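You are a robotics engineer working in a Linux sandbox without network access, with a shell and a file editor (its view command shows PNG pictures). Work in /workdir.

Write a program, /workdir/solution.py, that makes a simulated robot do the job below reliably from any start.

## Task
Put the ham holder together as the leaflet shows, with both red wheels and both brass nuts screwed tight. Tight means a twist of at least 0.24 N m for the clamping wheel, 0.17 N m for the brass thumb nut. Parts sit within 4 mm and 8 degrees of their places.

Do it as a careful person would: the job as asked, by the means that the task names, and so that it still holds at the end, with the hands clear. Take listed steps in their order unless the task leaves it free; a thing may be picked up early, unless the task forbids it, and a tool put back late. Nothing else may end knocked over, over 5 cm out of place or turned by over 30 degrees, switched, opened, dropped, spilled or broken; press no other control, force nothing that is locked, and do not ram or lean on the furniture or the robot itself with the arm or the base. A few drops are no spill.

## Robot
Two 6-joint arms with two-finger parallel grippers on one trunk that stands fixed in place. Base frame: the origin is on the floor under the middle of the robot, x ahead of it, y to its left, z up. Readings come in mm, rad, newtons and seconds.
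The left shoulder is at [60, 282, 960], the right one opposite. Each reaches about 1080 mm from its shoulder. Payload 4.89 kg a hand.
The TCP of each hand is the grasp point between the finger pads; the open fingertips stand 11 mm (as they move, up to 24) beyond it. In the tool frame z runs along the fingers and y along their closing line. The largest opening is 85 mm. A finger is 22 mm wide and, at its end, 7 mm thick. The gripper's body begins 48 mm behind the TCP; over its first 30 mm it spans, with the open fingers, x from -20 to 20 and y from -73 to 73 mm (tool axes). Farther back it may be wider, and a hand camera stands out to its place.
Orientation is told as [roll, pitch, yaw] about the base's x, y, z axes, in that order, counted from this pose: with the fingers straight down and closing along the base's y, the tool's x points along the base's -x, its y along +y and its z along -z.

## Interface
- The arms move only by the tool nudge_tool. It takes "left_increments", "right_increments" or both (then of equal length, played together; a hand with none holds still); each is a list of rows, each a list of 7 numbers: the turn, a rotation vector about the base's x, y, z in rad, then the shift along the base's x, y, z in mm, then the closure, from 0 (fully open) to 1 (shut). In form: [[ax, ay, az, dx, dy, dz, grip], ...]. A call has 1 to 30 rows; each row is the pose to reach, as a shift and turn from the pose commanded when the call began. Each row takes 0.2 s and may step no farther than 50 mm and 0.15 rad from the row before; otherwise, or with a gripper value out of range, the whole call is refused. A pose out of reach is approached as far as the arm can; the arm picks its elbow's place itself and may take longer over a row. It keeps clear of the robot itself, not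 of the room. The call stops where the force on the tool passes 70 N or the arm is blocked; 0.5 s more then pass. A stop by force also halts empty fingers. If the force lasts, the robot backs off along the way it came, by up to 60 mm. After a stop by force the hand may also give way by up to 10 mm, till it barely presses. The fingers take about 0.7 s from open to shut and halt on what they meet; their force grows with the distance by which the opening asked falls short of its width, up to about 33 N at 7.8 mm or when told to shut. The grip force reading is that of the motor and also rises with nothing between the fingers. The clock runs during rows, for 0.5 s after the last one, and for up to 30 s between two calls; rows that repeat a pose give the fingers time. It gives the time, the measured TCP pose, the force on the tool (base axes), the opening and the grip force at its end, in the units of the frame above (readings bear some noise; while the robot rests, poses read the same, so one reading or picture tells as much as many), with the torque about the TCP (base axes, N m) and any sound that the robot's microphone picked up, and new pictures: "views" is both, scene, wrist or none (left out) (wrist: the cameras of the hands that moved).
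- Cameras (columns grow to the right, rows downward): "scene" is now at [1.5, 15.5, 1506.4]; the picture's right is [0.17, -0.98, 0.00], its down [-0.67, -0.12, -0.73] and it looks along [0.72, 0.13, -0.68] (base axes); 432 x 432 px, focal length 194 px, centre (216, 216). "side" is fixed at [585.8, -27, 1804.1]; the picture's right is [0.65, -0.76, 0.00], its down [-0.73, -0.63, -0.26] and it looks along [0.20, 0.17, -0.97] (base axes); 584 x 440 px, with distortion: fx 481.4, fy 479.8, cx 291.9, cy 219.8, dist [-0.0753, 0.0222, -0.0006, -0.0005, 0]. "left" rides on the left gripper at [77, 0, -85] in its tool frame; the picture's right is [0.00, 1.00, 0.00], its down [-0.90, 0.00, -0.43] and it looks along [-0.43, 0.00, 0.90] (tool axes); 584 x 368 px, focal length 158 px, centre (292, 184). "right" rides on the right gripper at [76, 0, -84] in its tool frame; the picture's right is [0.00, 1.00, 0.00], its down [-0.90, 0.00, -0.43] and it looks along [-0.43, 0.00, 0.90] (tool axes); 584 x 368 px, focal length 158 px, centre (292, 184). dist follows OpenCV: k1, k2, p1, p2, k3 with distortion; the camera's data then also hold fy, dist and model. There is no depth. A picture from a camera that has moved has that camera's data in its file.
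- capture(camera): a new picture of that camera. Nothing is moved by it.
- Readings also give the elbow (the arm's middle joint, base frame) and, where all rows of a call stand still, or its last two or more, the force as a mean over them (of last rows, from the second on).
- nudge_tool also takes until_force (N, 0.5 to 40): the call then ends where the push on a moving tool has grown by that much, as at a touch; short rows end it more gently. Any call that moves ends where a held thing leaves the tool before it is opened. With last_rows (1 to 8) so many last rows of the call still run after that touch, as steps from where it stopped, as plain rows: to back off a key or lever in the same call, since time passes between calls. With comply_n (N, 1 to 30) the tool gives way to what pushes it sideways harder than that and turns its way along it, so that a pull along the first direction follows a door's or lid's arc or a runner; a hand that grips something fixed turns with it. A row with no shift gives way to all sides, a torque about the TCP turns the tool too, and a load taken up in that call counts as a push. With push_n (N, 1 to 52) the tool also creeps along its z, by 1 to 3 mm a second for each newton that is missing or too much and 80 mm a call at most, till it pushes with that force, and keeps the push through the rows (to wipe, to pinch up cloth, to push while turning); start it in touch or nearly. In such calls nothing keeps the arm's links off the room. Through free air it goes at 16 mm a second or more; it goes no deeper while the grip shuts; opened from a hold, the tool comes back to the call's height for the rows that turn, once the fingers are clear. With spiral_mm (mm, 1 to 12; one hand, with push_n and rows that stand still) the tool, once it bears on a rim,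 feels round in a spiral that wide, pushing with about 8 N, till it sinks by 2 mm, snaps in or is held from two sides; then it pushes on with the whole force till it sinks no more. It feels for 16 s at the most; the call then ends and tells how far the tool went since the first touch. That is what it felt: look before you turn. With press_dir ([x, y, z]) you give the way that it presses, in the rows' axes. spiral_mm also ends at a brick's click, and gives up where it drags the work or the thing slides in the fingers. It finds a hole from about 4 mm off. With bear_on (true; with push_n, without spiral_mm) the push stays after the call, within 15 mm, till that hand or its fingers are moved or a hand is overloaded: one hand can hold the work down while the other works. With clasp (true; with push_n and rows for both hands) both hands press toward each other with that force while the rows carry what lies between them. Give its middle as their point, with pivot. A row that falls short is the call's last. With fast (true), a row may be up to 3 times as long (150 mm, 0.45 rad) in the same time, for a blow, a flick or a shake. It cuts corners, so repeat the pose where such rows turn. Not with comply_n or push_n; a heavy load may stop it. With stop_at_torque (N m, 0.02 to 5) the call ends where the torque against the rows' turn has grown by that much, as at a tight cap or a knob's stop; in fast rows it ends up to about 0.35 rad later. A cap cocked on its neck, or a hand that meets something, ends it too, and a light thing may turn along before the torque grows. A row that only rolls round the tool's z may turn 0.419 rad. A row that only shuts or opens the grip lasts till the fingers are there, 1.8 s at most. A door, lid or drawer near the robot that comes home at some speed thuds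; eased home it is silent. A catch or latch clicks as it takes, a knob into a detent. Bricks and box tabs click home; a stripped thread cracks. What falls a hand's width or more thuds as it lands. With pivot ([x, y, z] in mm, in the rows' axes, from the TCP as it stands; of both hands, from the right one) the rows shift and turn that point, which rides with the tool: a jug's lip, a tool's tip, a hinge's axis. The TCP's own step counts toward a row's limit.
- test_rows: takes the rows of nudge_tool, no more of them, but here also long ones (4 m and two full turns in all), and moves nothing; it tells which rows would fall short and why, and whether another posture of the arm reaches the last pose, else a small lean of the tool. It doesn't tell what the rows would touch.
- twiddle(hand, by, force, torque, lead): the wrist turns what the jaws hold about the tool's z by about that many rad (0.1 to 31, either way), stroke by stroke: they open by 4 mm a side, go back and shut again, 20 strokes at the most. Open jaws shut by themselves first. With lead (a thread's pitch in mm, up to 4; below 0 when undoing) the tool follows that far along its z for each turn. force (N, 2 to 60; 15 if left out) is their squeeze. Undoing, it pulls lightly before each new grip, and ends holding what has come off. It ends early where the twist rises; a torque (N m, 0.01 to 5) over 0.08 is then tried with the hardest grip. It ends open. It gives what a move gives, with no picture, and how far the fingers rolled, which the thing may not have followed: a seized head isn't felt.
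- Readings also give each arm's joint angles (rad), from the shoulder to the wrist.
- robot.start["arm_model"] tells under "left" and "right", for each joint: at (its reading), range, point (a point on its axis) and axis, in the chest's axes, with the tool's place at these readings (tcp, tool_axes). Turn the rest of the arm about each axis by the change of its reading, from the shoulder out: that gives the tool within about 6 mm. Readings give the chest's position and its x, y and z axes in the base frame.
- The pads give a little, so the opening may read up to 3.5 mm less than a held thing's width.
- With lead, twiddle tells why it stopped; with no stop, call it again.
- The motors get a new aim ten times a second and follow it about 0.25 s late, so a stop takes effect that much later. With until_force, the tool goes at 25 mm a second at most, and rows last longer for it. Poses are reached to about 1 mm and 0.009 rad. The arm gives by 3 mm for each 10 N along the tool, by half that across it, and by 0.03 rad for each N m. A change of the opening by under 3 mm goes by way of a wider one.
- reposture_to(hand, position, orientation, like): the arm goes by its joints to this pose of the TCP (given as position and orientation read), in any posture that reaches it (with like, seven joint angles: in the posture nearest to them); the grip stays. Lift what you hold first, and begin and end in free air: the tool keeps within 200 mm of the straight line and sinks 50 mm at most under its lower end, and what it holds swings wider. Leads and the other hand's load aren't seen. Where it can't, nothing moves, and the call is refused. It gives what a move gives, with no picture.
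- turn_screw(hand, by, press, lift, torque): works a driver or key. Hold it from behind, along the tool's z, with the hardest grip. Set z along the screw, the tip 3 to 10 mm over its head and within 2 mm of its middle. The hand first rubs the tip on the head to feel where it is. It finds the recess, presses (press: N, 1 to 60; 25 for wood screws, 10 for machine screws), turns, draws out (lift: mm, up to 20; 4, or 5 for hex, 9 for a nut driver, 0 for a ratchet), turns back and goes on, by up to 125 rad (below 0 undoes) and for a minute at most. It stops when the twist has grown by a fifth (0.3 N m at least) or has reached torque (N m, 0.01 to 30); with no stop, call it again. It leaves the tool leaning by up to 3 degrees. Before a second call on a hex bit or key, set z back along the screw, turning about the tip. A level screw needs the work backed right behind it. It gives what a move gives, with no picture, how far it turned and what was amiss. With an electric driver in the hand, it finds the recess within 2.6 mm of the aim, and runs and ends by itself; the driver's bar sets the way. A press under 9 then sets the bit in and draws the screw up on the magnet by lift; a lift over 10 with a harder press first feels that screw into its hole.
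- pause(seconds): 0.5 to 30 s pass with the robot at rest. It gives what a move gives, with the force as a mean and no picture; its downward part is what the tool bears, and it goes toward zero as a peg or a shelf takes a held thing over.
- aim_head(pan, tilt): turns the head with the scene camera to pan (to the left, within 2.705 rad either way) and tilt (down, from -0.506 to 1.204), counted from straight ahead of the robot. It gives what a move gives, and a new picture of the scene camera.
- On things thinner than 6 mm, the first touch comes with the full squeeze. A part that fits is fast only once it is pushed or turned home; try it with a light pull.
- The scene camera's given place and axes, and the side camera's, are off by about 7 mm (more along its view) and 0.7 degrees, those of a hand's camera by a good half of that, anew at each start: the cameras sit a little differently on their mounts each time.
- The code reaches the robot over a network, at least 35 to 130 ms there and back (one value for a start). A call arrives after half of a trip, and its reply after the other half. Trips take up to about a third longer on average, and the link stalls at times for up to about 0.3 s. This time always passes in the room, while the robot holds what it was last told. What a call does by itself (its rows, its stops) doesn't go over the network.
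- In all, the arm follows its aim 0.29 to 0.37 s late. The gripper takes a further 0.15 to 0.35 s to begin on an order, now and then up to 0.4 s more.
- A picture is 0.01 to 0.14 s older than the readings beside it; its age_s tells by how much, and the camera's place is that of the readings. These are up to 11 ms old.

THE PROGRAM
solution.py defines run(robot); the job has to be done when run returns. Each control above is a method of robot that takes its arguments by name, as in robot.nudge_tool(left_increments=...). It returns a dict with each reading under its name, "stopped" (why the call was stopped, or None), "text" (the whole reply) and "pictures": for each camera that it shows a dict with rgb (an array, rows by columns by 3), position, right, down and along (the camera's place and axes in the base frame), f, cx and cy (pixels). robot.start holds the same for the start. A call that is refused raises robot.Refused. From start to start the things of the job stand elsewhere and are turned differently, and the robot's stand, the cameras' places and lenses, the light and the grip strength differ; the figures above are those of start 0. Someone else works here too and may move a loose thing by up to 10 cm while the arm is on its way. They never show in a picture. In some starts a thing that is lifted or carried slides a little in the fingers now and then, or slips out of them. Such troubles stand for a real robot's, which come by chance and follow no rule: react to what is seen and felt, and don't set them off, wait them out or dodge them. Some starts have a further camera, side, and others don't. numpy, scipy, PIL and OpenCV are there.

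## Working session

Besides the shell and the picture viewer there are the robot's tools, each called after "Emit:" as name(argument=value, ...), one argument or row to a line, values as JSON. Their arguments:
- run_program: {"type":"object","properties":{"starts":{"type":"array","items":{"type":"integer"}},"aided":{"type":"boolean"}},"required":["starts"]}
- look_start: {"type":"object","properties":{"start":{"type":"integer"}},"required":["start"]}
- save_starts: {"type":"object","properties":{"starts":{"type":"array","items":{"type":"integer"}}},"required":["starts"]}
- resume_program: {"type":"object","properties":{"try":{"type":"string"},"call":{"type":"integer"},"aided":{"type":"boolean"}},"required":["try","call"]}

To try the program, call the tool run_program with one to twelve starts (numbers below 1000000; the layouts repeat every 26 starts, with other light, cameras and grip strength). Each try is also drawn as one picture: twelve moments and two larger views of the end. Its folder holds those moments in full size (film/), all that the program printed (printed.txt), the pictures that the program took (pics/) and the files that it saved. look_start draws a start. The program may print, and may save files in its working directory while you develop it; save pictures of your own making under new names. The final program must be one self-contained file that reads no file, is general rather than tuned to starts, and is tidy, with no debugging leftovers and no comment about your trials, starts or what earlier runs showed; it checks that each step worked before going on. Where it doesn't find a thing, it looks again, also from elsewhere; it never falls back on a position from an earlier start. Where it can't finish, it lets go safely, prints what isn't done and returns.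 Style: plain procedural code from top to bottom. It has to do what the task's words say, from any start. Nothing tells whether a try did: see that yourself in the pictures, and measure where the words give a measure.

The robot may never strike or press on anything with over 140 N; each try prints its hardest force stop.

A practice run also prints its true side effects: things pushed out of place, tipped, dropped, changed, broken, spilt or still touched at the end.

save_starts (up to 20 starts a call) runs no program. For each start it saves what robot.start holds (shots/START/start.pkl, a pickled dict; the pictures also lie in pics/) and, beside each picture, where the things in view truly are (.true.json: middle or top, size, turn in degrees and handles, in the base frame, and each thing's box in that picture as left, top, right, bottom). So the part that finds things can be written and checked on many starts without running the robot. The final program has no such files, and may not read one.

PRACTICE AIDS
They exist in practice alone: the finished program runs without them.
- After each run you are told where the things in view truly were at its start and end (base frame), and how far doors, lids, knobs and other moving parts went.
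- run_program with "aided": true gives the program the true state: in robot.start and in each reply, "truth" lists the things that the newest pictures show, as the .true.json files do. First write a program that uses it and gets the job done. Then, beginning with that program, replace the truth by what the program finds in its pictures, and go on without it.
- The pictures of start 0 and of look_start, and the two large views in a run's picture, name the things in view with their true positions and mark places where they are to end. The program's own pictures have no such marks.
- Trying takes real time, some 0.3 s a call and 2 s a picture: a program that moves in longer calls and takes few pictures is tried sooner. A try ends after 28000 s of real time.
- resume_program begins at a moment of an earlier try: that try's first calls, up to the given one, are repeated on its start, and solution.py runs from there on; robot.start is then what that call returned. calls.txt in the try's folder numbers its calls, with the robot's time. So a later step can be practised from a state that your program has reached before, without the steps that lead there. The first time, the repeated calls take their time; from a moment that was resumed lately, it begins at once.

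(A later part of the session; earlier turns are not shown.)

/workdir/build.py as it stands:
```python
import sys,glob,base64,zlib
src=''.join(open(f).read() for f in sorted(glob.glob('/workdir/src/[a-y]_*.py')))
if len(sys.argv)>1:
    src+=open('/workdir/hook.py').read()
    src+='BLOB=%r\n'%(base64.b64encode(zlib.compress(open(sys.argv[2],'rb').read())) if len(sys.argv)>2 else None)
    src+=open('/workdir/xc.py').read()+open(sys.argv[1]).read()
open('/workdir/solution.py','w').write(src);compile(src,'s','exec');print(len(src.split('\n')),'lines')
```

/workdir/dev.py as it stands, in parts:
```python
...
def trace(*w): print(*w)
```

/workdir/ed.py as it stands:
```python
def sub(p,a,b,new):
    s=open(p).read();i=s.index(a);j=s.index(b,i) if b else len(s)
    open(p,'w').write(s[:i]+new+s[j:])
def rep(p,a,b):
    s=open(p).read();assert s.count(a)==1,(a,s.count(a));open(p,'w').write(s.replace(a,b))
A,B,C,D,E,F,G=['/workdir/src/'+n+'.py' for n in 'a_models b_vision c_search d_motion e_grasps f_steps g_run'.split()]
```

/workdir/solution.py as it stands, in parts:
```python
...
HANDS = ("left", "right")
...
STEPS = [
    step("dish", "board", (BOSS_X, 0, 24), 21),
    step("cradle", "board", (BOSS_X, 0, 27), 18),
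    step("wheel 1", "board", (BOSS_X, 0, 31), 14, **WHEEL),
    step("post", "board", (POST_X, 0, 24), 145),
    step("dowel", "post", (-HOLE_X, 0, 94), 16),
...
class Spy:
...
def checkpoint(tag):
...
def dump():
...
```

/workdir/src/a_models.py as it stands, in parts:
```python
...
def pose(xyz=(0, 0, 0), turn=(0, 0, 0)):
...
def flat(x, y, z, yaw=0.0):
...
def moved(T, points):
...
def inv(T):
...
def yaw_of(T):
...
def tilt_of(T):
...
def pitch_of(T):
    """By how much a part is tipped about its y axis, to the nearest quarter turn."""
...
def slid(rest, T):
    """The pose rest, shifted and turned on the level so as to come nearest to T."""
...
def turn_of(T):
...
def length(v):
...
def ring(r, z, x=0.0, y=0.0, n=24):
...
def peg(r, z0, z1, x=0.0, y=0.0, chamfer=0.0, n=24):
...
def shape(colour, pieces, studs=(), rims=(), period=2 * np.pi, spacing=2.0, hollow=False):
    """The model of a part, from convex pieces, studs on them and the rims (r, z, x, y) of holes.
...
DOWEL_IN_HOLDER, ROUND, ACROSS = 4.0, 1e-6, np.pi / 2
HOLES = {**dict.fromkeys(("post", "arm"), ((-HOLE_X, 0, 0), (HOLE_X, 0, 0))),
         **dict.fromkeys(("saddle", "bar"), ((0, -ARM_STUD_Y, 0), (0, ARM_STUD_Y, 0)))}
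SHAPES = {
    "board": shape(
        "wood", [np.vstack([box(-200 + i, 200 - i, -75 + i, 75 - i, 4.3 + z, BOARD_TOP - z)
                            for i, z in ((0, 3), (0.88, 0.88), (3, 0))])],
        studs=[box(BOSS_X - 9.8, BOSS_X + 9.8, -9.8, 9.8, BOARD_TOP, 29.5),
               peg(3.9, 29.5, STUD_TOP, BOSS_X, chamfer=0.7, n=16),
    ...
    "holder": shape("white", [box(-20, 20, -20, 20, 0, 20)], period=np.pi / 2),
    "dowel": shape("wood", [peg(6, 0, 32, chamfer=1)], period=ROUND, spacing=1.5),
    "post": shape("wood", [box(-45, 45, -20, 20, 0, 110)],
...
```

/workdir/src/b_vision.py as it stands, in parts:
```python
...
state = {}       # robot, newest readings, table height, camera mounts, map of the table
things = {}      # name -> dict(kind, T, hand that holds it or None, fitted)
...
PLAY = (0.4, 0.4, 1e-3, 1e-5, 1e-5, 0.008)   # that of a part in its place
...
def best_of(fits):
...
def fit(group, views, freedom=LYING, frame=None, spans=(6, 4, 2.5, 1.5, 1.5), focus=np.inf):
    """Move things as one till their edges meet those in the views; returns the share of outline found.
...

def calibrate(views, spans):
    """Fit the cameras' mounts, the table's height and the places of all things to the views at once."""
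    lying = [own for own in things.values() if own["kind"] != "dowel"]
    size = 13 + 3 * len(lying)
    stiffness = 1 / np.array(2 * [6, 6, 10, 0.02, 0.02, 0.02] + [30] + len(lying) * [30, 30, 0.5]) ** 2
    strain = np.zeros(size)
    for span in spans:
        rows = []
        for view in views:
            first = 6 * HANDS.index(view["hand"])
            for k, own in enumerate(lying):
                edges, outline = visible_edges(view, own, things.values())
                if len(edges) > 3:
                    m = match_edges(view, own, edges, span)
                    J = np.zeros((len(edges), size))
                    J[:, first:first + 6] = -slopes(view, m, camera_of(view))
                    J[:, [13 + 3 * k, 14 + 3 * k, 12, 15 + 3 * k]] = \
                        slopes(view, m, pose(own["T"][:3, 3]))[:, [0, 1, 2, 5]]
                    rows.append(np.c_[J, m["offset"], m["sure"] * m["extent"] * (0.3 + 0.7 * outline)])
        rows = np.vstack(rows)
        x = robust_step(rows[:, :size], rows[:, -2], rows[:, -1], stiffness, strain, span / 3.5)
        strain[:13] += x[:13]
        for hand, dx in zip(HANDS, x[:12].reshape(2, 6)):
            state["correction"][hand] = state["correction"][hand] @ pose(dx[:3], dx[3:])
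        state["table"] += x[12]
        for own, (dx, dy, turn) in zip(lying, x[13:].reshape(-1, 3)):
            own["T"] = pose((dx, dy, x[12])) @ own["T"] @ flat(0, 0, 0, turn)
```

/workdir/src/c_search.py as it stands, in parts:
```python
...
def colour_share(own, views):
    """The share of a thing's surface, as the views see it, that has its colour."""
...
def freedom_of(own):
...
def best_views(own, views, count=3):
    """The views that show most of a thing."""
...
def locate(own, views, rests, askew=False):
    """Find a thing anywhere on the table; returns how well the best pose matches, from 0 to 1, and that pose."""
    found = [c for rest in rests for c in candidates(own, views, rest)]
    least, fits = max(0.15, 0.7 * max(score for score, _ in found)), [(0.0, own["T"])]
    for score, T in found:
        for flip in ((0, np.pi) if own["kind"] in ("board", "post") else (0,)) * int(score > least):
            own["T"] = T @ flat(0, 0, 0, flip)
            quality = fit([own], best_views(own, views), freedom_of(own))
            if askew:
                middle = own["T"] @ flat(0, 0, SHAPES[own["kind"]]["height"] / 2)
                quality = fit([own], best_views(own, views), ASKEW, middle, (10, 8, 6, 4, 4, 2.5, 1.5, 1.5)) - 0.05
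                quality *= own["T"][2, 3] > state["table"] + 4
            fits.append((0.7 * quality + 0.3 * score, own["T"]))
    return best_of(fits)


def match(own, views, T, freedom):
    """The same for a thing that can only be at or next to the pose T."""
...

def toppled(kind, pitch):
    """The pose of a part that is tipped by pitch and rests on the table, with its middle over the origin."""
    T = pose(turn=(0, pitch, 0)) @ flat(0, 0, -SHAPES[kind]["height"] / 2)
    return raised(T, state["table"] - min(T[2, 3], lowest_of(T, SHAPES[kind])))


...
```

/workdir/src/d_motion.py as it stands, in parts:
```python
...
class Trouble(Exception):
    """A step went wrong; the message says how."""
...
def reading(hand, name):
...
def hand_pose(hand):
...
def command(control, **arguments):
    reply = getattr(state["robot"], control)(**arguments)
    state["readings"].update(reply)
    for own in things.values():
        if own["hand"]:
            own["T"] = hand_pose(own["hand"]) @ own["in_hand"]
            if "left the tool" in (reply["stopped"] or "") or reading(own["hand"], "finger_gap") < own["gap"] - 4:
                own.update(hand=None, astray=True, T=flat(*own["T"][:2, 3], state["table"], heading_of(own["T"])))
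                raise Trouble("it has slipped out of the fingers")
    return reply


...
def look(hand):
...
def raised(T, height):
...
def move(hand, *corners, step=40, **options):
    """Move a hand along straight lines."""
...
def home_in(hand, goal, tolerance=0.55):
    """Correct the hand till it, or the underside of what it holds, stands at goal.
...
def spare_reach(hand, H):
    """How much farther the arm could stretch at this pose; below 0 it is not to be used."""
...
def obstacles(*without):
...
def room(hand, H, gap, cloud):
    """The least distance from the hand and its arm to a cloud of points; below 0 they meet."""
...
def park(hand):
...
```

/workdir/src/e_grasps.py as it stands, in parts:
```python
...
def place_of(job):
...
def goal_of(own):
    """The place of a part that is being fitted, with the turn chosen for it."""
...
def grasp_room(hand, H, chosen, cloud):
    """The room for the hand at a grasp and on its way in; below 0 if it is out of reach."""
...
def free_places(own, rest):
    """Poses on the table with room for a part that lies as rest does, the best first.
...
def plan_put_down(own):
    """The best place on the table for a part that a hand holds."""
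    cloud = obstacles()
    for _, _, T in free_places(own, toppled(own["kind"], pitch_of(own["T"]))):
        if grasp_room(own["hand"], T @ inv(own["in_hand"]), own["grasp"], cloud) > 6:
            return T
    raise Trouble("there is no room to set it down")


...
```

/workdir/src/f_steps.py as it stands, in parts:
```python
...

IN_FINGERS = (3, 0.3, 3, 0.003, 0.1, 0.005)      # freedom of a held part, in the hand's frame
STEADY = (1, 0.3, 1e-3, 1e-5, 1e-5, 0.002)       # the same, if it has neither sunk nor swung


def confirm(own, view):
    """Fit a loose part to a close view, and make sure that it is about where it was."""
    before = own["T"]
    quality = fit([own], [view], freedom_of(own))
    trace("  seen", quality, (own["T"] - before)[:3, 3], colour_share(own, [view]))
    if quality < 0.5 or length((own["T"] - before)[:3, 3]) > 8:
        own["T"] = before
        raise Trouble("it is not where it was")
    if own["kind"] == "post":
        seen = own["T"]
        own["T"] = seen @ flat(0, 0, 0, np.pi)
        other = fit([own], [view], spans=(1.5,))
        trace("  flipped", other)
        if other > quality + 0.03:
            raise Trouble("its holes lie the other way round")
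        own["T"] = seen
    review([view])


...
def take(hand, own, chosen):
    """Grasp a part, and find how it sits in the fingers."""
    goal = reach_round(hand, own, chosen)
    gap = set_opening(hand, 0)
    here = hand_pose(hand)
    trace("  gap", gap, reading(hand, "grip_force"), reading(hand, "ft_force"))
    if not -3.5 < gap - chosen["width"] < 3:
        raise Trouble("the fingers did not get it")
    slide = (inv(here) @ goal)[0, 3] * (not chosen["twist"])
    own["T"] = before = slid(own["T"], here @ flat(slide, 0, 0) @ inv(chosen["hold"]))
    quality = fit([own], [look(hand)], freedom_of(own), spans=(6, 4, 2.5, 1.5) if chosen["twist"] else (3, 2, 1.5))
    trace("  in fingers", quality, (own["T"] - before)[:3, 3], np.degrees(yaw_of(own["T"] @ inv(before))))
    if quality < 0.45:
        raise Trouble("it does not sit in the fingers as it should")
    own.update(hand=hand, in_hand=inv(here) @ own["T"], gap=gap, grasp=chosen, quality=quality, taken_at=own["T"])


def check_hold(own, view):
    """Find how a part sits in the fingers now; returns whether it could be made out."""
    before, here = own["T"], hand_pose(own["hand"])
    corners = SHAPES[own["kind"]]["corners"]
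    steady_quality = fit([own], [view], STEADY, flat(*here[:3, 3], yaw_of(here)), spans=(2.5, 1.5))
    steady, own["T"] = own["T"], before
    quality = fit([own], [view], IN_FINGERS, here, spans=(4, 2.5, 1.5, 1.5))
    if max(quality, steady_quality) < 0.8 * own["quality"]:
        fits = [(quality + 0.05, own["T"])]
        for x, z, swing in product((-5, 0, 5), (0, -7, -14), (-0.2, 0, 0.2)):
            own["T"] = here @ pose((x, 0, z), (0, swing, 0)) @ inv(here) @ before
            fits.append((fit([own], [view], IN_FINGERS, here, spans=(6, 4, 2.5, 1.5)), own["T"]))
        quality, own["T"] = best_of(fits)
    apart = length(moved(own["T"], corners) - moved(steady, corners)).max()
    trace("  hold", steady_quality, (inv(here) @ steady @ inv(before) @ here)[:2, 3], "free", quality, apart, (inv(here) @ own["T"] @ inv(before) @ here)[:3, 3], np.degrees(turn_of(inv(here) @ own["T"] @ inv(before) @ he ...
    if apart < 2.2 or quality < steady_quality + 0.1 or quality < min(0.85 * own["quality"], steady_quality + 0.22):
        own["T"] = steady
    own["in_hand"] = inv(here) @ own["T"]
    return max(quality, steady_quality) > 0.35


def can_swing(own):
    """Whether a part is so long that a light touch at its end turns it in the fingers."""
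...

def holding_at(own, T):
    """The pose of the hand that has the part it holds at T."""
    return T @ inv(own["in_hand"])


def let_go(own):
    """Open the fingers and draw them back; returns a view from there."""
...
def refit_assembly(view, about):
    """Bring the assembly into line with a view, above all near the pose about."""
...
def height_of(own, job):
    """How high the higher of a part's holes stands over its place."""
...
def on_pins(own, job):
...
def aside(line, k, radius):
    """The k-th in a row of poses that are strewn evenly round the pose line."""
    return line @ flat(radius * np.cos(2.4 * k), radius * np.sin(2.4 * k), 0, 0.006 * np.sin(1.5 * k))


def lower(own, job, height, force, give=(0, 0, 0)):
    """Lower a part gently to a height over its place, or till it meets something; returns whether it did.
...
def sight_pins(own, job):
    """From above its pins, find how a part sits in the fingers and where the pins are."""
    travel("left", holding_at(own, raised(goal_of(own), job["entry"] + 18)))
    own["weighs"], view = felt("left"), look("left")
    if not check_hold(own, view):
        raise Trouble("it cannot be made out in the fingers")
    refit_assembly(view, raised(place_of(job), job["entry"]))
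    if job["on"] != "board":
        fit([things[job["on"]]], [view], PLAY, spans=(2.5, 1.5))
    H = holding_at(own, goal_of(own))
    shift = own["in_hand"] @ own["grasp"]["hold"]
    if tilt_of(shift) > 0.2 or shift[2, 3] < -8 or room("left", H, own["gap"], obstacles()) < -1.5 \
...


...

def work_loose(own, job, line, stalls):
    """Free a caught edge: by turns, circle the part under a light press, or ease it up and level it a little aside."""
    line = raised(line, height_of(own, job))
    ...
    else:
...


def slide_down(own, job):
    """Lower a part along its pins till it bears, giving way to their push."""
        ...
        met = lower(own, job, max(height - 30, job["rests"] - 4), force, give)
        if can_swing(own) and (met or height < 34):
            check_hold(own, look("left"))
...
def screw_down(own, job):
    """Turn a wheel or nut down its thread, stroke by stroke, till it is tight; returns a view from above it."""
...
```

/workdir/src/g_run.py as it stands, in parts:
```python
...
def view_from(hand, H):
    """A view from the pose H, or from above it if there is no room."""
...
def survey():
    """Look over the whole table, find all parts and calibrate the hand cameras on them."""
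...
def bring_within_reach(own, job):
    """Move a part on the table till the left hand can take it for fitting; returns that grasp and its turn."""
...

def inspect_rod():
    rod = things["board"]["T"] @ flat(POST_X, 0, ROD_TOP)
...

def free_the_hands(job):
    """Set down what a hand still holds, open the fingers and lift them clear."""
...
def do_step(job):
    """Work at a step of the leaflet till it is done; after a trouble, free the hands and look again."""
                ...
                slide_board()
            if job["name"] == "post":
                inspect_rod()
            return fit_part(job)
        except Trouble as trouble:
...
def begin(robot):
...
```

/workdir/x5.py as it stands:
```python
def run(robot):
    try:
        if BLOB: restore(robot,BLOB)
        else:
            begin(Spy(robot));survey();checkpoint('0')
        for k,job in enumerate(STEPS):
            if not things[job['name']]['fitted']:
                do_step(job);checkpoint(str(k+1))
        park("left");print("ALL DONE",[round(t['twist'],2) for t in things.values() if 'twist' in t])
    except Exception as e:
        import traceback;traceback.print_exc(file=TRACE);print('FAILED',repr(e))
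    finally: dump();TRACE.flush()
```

```bash
cd /workdir; ls runs | tail -30; grep -n "saddle" -A40 runs/034_start12/trace.txt | tail -80 | cut -c1-220
```

```text
028_start0
029_start0
030_start1
030_start2
030_start3
030_start4
030_start5
030_start6
030_start7
030_start9
031_start9
032_start10
032_start11
032_start12
032_start13
032_start14
032_start2
032_start23
032_start3
032_start4
032_start7
032_start8
032_start9
033_start0
034_start12
034_start13
034_start23
034_start3
034_start7
034_start9
512-[1087 t=1508 r=1687]   lower True 44.22 [ 0.53 -1.46] [-0.12  0.17  0.42] [-0.2  0.2 -0.6]
513-[1088 t=1508 r=1688]   hold 0.88 [0.15 0.17] free 0.86 1.08 [ 0.22  0.17 -0.42] -0.47 27.9
514-[1092 t=1514 r=1694]   lower True 43.26 [0.93 1.08] [ 0.63  0.05 -0.88] [0.5 0.1 0.7]
515-[1093 t=1514 r=1695]   hold 0.91 [0.12 0.06] free 0.91 0.93 [ 0.07  0.04 -0.42] -0.38 27.9
516-[1096 t=1518 r=1700]   lower True 43.84 [-1.36  0.44] [ 0.23  0.06 -0.37] [-0.3  0.6  0.1]
517-[1097 t=1518 r=1700]   hold 0.92 [ 0.05 -0.18] free 0.93 0.76 [-0.07 -0.18 -0.08] -0.5 27.9
518-[1100 t=1522 r=1706]   lower True 43.8 [ 1.41 -0.98] [-0.    0.06  0.15] [-0.3  0.   0.5]
519-[1101 t=1522 r=1706]   hold 0.9 [ 0.04 -0.06] free 0.89 0.69 [-0.05 -0.06  0.07] -0.46 27.9
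520-[1105 t=1526 r=1711]   hold 0.93 [-0.04  0.15] free 0.92 0.86 [-0.13  0.15 -0.26] -0.45 27.9
521-[1105 t=1526 r=1711]   assembly 0.86 [-0.15 -0.06  0.  ] -0.01
522-[1107 t=1530 r=1716]   lower True 44.02 [ 0.04 -0.04] [-0.12  0.06  0.02] [-0.2  0.1  0.5]
523-[1108 t=1530 r=1716]   hold 0.91 [0.2  0.16] free 0.89 0.76 [ 0.12  0.16 -0.03] -0.54 27.9
524-[1111 t=1534 r=1732]   lower True 43.92 [-0.47 -0.24] [-0.12  0.06  0.02] [0.  0.8 0.3]
525-[1112 t=1534 r=1744]   hold 0.88 [-0.4  -0.08] free 0.86 0.67 [-0.45 -0.08 -0.05] -0.45 27.9
526-[1116 t=1539 r=1754]   lower True 43.76 [0.59 0.62] [-0.06  0.06  0.08] [-0.3  0.5  0.9]
527-[1117 t=1539 r=1756]   hold 0.92 [ 0.11 -0.31] free 0.92 0.76 [-0.01 -0.31  0.02] -0.56 27.9
528-[1121 t=1544 r=1769]   lower True 43.96 [-1.01  0.47] [-0.06  0.06 -0.  ] [-0.1  0.3  0.6]
529-[1122 t=1544 r=1771]   hold 0.92 [0.15 0.42] free 0.92 0.88 [ 0.05  0.42 -0.08] -0.6 27.9
530-[1125 t=1548 r=1776]   lower True 43.98 [ 1.32 -1.82] [-0.17  0.06  0.02] [-0.7 -0.1  0.4]
531-[1126 t=1548 r=1778]   hold 0.86 [-0.24 -0.02] free 0.89 0.35 [-0.29 -0.02  0.01] -0.25 27.9
532-[1129 t=1553 r=1827]   lower True 43.94 [0.9  1.37] [-0.23  0.06  0.08] [-1.1 -0.4  1.6]
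533-[1130 t=1553 r=1830]   hold 0.91 [0.24 0.01] free 0.93 1.16 [0.02 0.02 0.25] -0.68 27.9
534-[1134 t=1557 r=1838]   hold 0.91 [ 0.29 -0.1 ] free 0.93 1.09 [ 0.09 -0.11  0.11] -0.73 27.9
535-[1134 t=1557 r=1839]   assembly 0.84 [0.03 0.01 0.  ] 0.01
--
548:[1159 t=1584 r=1895] TROUBLE saddle: it does not go over its pin
549:[1159 t=1584 r=1895] saddle
550-[1161 t=1588 r=1903]   hold 0.97 [0.18 0.07] free 0.97 0.34 [0.16 0.07 0.27] 0.05 27.9
551-[1163 t=1592 r=1910]   down [ 1.13 -0.23 -0.1 ]
552-[1166 t=1595 r=1914]   seen 0.98 [0.13 0.38 0.  ] 0.86
553:[1172 t=1603 r=1924]   search saddle [0.   0.96] [935.26 354.15 739.33] [935.44 353.76 739.33] 0.0
554-[1172 t=1603 r=1924]  shift left [935.44 353.76] [934. 336.] [30.  0.]
555-[1174 t=1608 r=1929]   seen 0.96 [0.2  0.51 0.  ] 0.92
556-[1176 t=1612 r=1935]   gap 28.2 33.2 [-1.1  0.2  0.2]
557-[1177 t=1612 r=1936]   in fingers 0.92 [-0.13  0.36  0.  ] -0.11
558-[1179 t=1615 r=1943]   hold 0.81 [-0.35 -0.07] free 0.9 0.77 [-0.3   0.02 -0.4 ] 0.1 28.2
559-[1181 t=1619 r=1949]   down [-0.43  0.44  0.39]
560-[1184 t=1622 r=1954]   seen 0.97 [ 0.48 -0.07  0.  ] 0.92
561-[1186 t=1625 r=1957]   seen 0.99 [-0.39 -0.06  0.  ] 0.93
562-[1188 t=1629 r=1962]   gap 28.0 33.0 [-0.2 -0.5 -0.4]
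563-[1189 t=1629 r=1963]   in fingers 0.97 [-0.35 -0.    0.  ] 0.1
564-[1192 t=1634 r=1972]   hold 0.91 [0.14 0.21] free 0.91 1.29 [ 0.02  0.18 -0.49] -0.6 28.0
565-[1192 t=1634 r=1972]   assembly 0.85 [-0.01  0.1   0.  ] -0.01
566-[1195 t=1639 r=1980]   lower True 44.1 [-0.25  0.14] [-0.   -0.11 -0.19] [-0.5  0.1  0.6]
567-[1196 t=1639 r=1981]   hold 0.9 [ 0.16 -0.28] free 0.76 2.68 [-2.16 -0.31 -0.21] -0.85 28.0
568-[1199 t=1643 r=1989]   lower True 44.0 [-0.48  0.7 ] [-0.   -0.11  0.3 ] [-0.2  0.4 -0.9]
569-[1200 t=1643 r=1990]   hold 0.88 [-0.29  0.14] free 0.9 0.9 [-0.29  0.12 -0.31] -0.43 28.0
570-[1203 t=1647 r=1998]   lower True 44.0 [ 0.38 -1.09] [-0.   -0.11  0.28] [-0.5 -0.7  1. ]
571-[1204 t=1647 r=2000]   hold 0.87 [0.22 0.37] free 0.91 1.39 [ 0.07  0.34 -0.49] -0.67 28.0
572-[1209 t=1653 r=2013]   lower True 44.02 [0.63 0.7 ] [ 0.11 -0.12 -0.25] [-1.2 -0.4  1.3]
573-[1210 t=1653 r=2014]   hold 0.87 [-0.26  0.05] free 0.89 0.96 [-0.33  0.04 -0.21] -0.56 28.0
574-[1213 t=1658 r=2023]   lower True 44.12 [-1.12 -0.19] [ 0.11 -0.11 -0.23] [-0.7 -0.2  0.1]
575-[1214 t=1658 r=2025]   hold 0.89 [-0.1  -0.39] free 0.91 1.23 [-0.24 -0.4  -0.29] -0.7 28.0
576-[1217 t=1662 r=2033]   lower True 43.78 [ 1.22 -1.15] [-0.46 -0.    0.22] [ 0.   0.6 -0.1]
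577-[1218 t=1662 r=2034]   hold 0.9 [ 0.22 -0.05] free 0.93 1.16 [ 0.06 -0.06 -0.26] -0.67 28.0
578-[1222 t=1665 r=2041]   hold 0.88 [0.23 0.27] free 0.75 2.55 [-1.94  0.26  0.11] -0.92 28.0
579-[1222 t=1665 r=2041]   assembly 0.83 [-0.04  0.    0.  ] -0.01
580-[1228 t=1672 r=2053]   lower True 44.24 [-0.76  0.12] [ 0.23 -0.11  0.2 ] [-0.8 -0.6  0.8]
581-[1229 t=1672 r=2054]   hold 0.84 [-0.4  -0.24] free 0.9 1.43 [-0.48 -0.27 -0.43] -0.75 28.0
582-[1232 t=1677 r=2062]   lower True 44.52 [ 0.17 -1.08] [-0.4   0.   -0.33] [1.  0.  1.1]
583-[1233 t=1677 r=2063]   hold 0.9 [0.27 0.06] free 0.91 1.2 [ 0.19  0.03 -0.56] -0.48 28.0
584-[1238 t=1683 r=2074]   lower True 44.02 [ 1.17 -0.16] [ 0.11 -0.12 -0.34] [ 0.  -0.2  0.6]
585-[1239 t=1683 r=2075]   hold 0.91 [0.07 0.02] free 0.76 2.8 [-2.24  0.01  0.29] -0.96 28.0
586-[1243 t=1688 r=2084]   lower True 44.02 [-1.74  0.22] [ 0.11 -0.11  0.59] [-0.6  0.5  1.7]
587-[1244 t=1688 r=2085]   hold 0.86 [-0.36  0.1 ] free 0.88 1.13 [-0.44  0.09 -0.39] -0.55 28.0
588-[1248 t=1693 r=2093]   lower True 43.9 [ 0.22 -1.65] [ 0.   -0.11  0.62] [-0.7 -0.6  0.1]
589-[1249 t=1693 r=2094]   hold 0.9 [0.31 0.11] free 0.92 1.12 [ 0.17  0.1  -0.27] -0.63 28.0
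590-[1256 t=1701 r=2109]   lower True 44.12 [0.19 2.29] [ 0.11 -0.12 -0.43] [ 0.8  0.3 -0.8]
591-[1257 t=1701 r=2111]   hold 0.87 [-0.52 -0.21] free 0.88 0.42 [-0.56 -0.22 -0.13] -0.21 28.0
592-[1261 t=1705 r=2120]   hold 0.91 [0.22 0.11] free 0.92 1.1 [ 0.1   0.1  -0.35] -0.56 28.0
593-[1261 t=1705 r=2120]   assembly 0.86 [ 0.01 -0.05  0.  ] -0.0
--
606:[1290 t=1736 r=2183] TROUBLE saddle: it does not go over its pin
607-Traceback (most recent call last):
608-  File "solution.py", line 1790, in run
609-    do_step(job);checkpoint(str(k+1))
610-    ~~~~~~~^^^^^
611-  File "solution.py", line 1725, in do_step
612-    raise Trouble(f"the {job['name']} could not be fitted")
613:<run_path>.Trouble: the saddle could not be fitted
```

```bash
cd /workdir; cp -r src src_v3; cat > /tmp/e1.py <<'EOF'
exec(open('/workdir/ed.py').read())
rep(A,'''    "dowel": shape("wood", [peg(6, 0, 32, chamfer=1)], period=ROUND, spacing=1.5),''',
'''    "dowel": shape("wood", [np.vstack([ring(4.5, 0), peg(6, 1.5, 32, chamfer=1.5)])], period=ROUND, spacing=1.5),''')
rep(B,'''def calibrate(views, spans):''','''def fit_from(T, own, views, *freedom, **options):
    """Fit one thing, beginning at the pose T; returns the share of outline found and its pose."""
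    own["T"] = T
    return fit([own], views, *freedom, **options), own["T"]


def calibrate(views, spans):''')
sub(F,'IN_FINGERS =','def confirm','''IN_FINGERS = (3, 0.3, 3, 0.003, 0.1, 0.005)      # freedom of a held part, in the hand's frame
SINKING = (0.1, 0.3, 4, 1e-5, 1e-5, 0.001)       # the same, if it is too small to swing
STEADY = (1, 0.3, 1e-3, 1e-5, 1e-5, 0.002)       # the same, if it has neither sunk nor swung


''')
sub(F,'''    own["T"] = before = slid(own["T"], here @ flat(slide''','''    trace("  in fingers"''','''    before, view = slid(own["T"], here @ flat(slide, 0, 0) @ inv(chosen["hold"])), look(hand)
    quality, own["T"] = best_of(fit_from(before @ flat(x, 0, 0), own, [view], freedom_of(own), spans=(3, 2, 1.5))
                                for x in (range(-12, 13, 3) if chosen["twist"] else (0,)))
''')
sub(F,'def check_hold','def holding_at','''def slip_of(own, T):
    """How a held part at T has shifted and turned from where its grasp would have it, in the hand's frame."""
    return inv(hand_pose(own["hand"])) @ T @ own["grasp"]["hold"]


def check_hold(own, view):
    """Find how a part sits in the fingers now; returns whether it could be made out."""
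    before, here, model = own["T"], hand_pose(own["hand"]), SHAPES[own["kind"]]
    small = model["radius"] < 25
    freedom = SINKING if small else IN_FINGERS
    steady_quality, steady = fit_from(before, own, [view], STEADY, flat(*here[:3, 3], yaw_of(here)), spans=(2.5, 1.5))
    quality, T = fit_from(before, own, [view], freedom, here, spans=(4, 2.5, 1.5, 1.5))
    if max(quality, steady_quality) < 0.8 * own["quality"]:
        slips = product((0,), range(0, -16, -3), (0,)) if small else product((-5, 0, 5), (0, -7, -14), (-0.2, 0, 0.2))
        quality, T = best_of([(quality + 0.05, T)] + [
            fit_from(here @ pose((x, 0, z), (0, swing, 0)) @ own["in_hand"], own, [view], freedom, here,
                     spans=(6, 4, 2.5, 1.5)) for x, z, swing in slips])
    apart = length(moved(T, model["corners"]) - moved(steady, model["corners"])).max()
    trace("  hold", steady_quality, (inv(here) @ steady @ inv(before) @ here)[:2, 3], "free", quality, apart, (inv(here) @ T @ inv(before) @ here)[:3, 3], np.degrees(turn_of(inv(here) @ T @ inv(before) @ here))[1], reading(own["hand"], "finger_gap"), slip_of(own, T)[2, 3])
    clearly_better = quality > max(steady_quality + 0.1, min(0.85 * own["quality"], steady_quality + 0.22))
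    own["T"] = T if clearly_better and apart > 2.2 and slip_of(own, T)[2, 3] < 2.5 else steady
    own["in_hand"] = inv(here) @ own["T"]
    return max(quality, steady_quality) > 0.35


''')
rep(F,'''0, 0.006 * np.sin(1.5 * k))''','''0, (0.005 + 0.001 * k) * np.sin(1.5 * k))''')
sub(F,'''    if job["on"] != "board":
        fit([things[job["on"]]]''','def work_loose','''    H, slip = holding_at(own, goal_of(own)), slip_of(own, own["T"])
    if tilt_of(slip) > 0.2 or slip[2, 3] < -8 or room("left", H, own["gap"], obstacles()) < -1.5 \\
            or min(spare_reach("left", raised(H, h)) for h in (0, job["entry"] + 3)) < -3:
        raise Trouble("it has shifted too far in the fingers")


def enter(own, job):
    """Bring a held part over its pins and set it down here and there till they go into its holes."""
    for k in range(18):
        if k % 6 == 0:
            sight_pins(own, job)
            if move("left", holding_at(own, raised(goal_of(own), job["entry"] + 2.5)), step=2, until_force=3):
                trace("  early", height_of(own, job))
                own["in_hand"] = raised(own["in_hand"], min(0, job["entry"] - height_of(own, job)))
                move("left", raised(hand_pose("left"), 4), step=3)
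        line = aside(goal_of(own), k, 0.6 * np.sqrt(k % 6) + 0.03 * k)
        home_in("left", holding_at(own, raised(line, job["entry"] + 2.5)))
        met = lower(own, job, job["entry"] - 4.5, 3)
        if own["kind"] in HOLES:
            check_hold(own, look("left"))
        if height_of(own, job) < job["entry"] - (3.2 if met else 2):
            return
        move("left", raised(hand_pose("left"), job["entry"] + 4 - own["T"][2, 3] + place_of(job)[2, 3]), step=3)
    raise Trouble("it does not go over its pin")


''')
rep(F,'''        if can_swing(own) and (met or height < 34):''','''        if (met or height < 34) if own["kind"] in HOLES else stalls % 3 == 2:''')
rep(E,'''    cloud = obstacles()
    for _, _, T in free_places(own, toppled(own["kind"], pitch_of(own["T"]))):
        if grasp_room(own["hand"], T @ inv(own["in_hand"]), own["grasp"], cloud) > 6:
            return T
''','''    cloud = obstacles()
    for _, _, T in free_places(own, toppled(own["kind"], pitch_of(own["T"]))):
        if grasp_room(own["hand"], T @ own["grasp"]["hold"], own["grasp"], cloud) > 6 \\
                and spare_reach(own["hand"], T @ inv(own["in_hand"])) > 0:
            return T
''')
sub(G,'def inspect_rod','def free_the_hands','''def inspect_pins(job, yaw):
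    """With the hand still empty, find from close by where the pins for a part stand."""
    tops = raised(place_of(job), job["entry"])
    view = view_from("left", flat(*moved(tops, [0, 0, 45]), yaw))
    refit_assembly(view, tops)
    if job["on"] != "board":
        T0 = things[job["on"]]["T"]  # dev
        fit([things[job["on"]]], [view], PLAY, spans=(3, 2.5, 1.5, 1.5))
        trace("  play", (things[job["on"]]["T"] - T0)[:2, 3], np.degrees(yaw_of(things[job["on"]]["T"] @ inv(T0))), np.degrees(yaw_of(things[job["on"]]["T"] @ inv(things["board"]["T"]))))


def fit_part(job):
    """Fetch a part, or take it again if it is on its pins, put it in its place and see that it is there."""
    own = things[job["name"]]
    if "job" in own and on_pins(own, job):
        park("right")
        take("left", own, own["fitting_grasp"])
    else:
        chosen, turn = bring_within_reach(own, job)
        if job["name"] in ("post", "dowel", "saddle") or "job" in own:
            inspect_pins(job, yaw_of(place_of(job) @ flat(0, 0, 0, turn) @ chosen["hold"]))
        take("left", own, chosen)
        own.update(job=job, turn=turn, fitting_grasp=chosen, to_turn=None)
        enter(own, job)
    slide_down(own, job)
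    view = screw_down(own, job) if job["pitch"] else let_go(own)
    own["T"] = goal_of(own)
    refit_assembly(view, own["T"])
    goal = goal_of(own)
    quality, T = match(own, [view], goal, PLAY)
    trace("  placed", quality, (T - goal)[:3, 3], np.degrees(yaw_of(T @ inv(goal))), colour_share(own, [view]))
    if quality < 0.45 or length((T - goal)[:3, 3]) > 3.5 or abs(yaw_of(T @ inv(goal))) > 0.12:
        raise Trouble("it is not in its place")
    own["fitted"] = True


''')
rep(G,'''            if job["name"] == "post":
                inspect_rod()
''','')
rep(D,'''    reply = getattr(state["robot"], control)(**arguments)
''','''    try:
        reply = getattr(state["robot"], control)(**arguments)
    except state["robot"].Refused as refusal:
        raise Trouble(f"the robot refused a move: {refusal}") from None
''')
sub(C,'''    own["T"] = T
    showing = best_views(own, views)''','def toppled','''    showing = best_views(dict(own, T=T), views)
    quality, T = fit_from(T, own, showing, freedom, spans=(3, 2, 1.5))
    return 0.7 * quality + 0.3 * colour_share(own, showing), T


''')
EOF
python3 /tmp/e1.py && python3 build.py x5.py; grep -h "placed" runs/034_start*/trace.txt | cut -c1-100 | awk '{print $5, $NF}' | tr '\n' ';'
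```

```text
1809 lines
0.83 0.95;0.67 0.88;0.85 0.93;0.82 0.85;0.52 0.93;0.72 0.88;0.91 0.94;0.83 0.96;0.87 0.91;0.95 0.93;0.85 0.87;0.54 0.93;0.79 0.89;0.94 0.94;0.95 0.9;0.97 0.93;0.76 0.8;0.81 0.78;0.83 0.96;0.92 0.91;0.9 0.93;0.86 0.86;0.56 0.94;0.82 0.89;0.91 0.93;0.97 0.92;0.95 0.9;0.94 0.77;0.89 0.76;0.82 0.95;0.86 0.88;0.94 0.92;0.9 0.86;0.64 0.93;0.91 0.88;0.95 0.94;0.98 0.86;0.95 0.9;0.89 0.79;0.8 0.79;0.8 0.96;0.75 0.9;0.91 0.93;0.81 0.87;0.56 0.91;0.66 0.89;0.79 0.94;0.96 0.87;0.88 0.87;0.51 0.84;0.61 0.8;0.58 0.79;
```

```bash
cd /workdir; cat >> src/g_run.py <<'EOF'


def withdraw(job):
    """Let go of whatever is held and take both hands clear of the work."""
    for _ in range(3):
        try:
            free_the_hands(job)
            for hand in HANDS:
                park(hand)
            return
        except Trouble as trouble:
            print(f"clearing the hands: {trouble}")


def run(robot):
    begin(robot)
    job = STEPS[0]
    try:
        survey()
        checkpoint('0')  # dev
        for job in STEPS:
            do_step(job)
            checkpoint(str(STEPS.index(job) + 1))  # dev
    except Trouble as trouble:
        print(f"Giving up: {trouble}.")
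    withdraw(job)
    left_over = [job["name"] for job in STEPS if job["name"] not in things or not things[job["name"]]["fitted"]]
    print(f"Not done: {', '.join(left_over)}." if left_over else "The ham holder is put together.")
EOF
sed -i 's/checkpoint(str(STEPS.index(job) + 1))/checkpoint(str(1 + [j["name"] for j in STEPS].index(job["name"])))/' src/g_run.py
cat > x11.py <<'EOF'
plain_run=run
def run(robot):
    try:
        plain_run(Spy(robot));print("TWIST",[round(float(t['twist']),2) for t in things.values() if t.get('twist')])
    except Exception as e:
        import traceback;traceback.print_exc(file=TRACE);print('FAILED',repr(e))
    finally: dump();TRACE.flush()
EOF
python3 build.py x11.py; python3 -m pyflakes solution.py 2>&1 | head
```

```text
1832 lines
python3.13: No module named pyflakes
```

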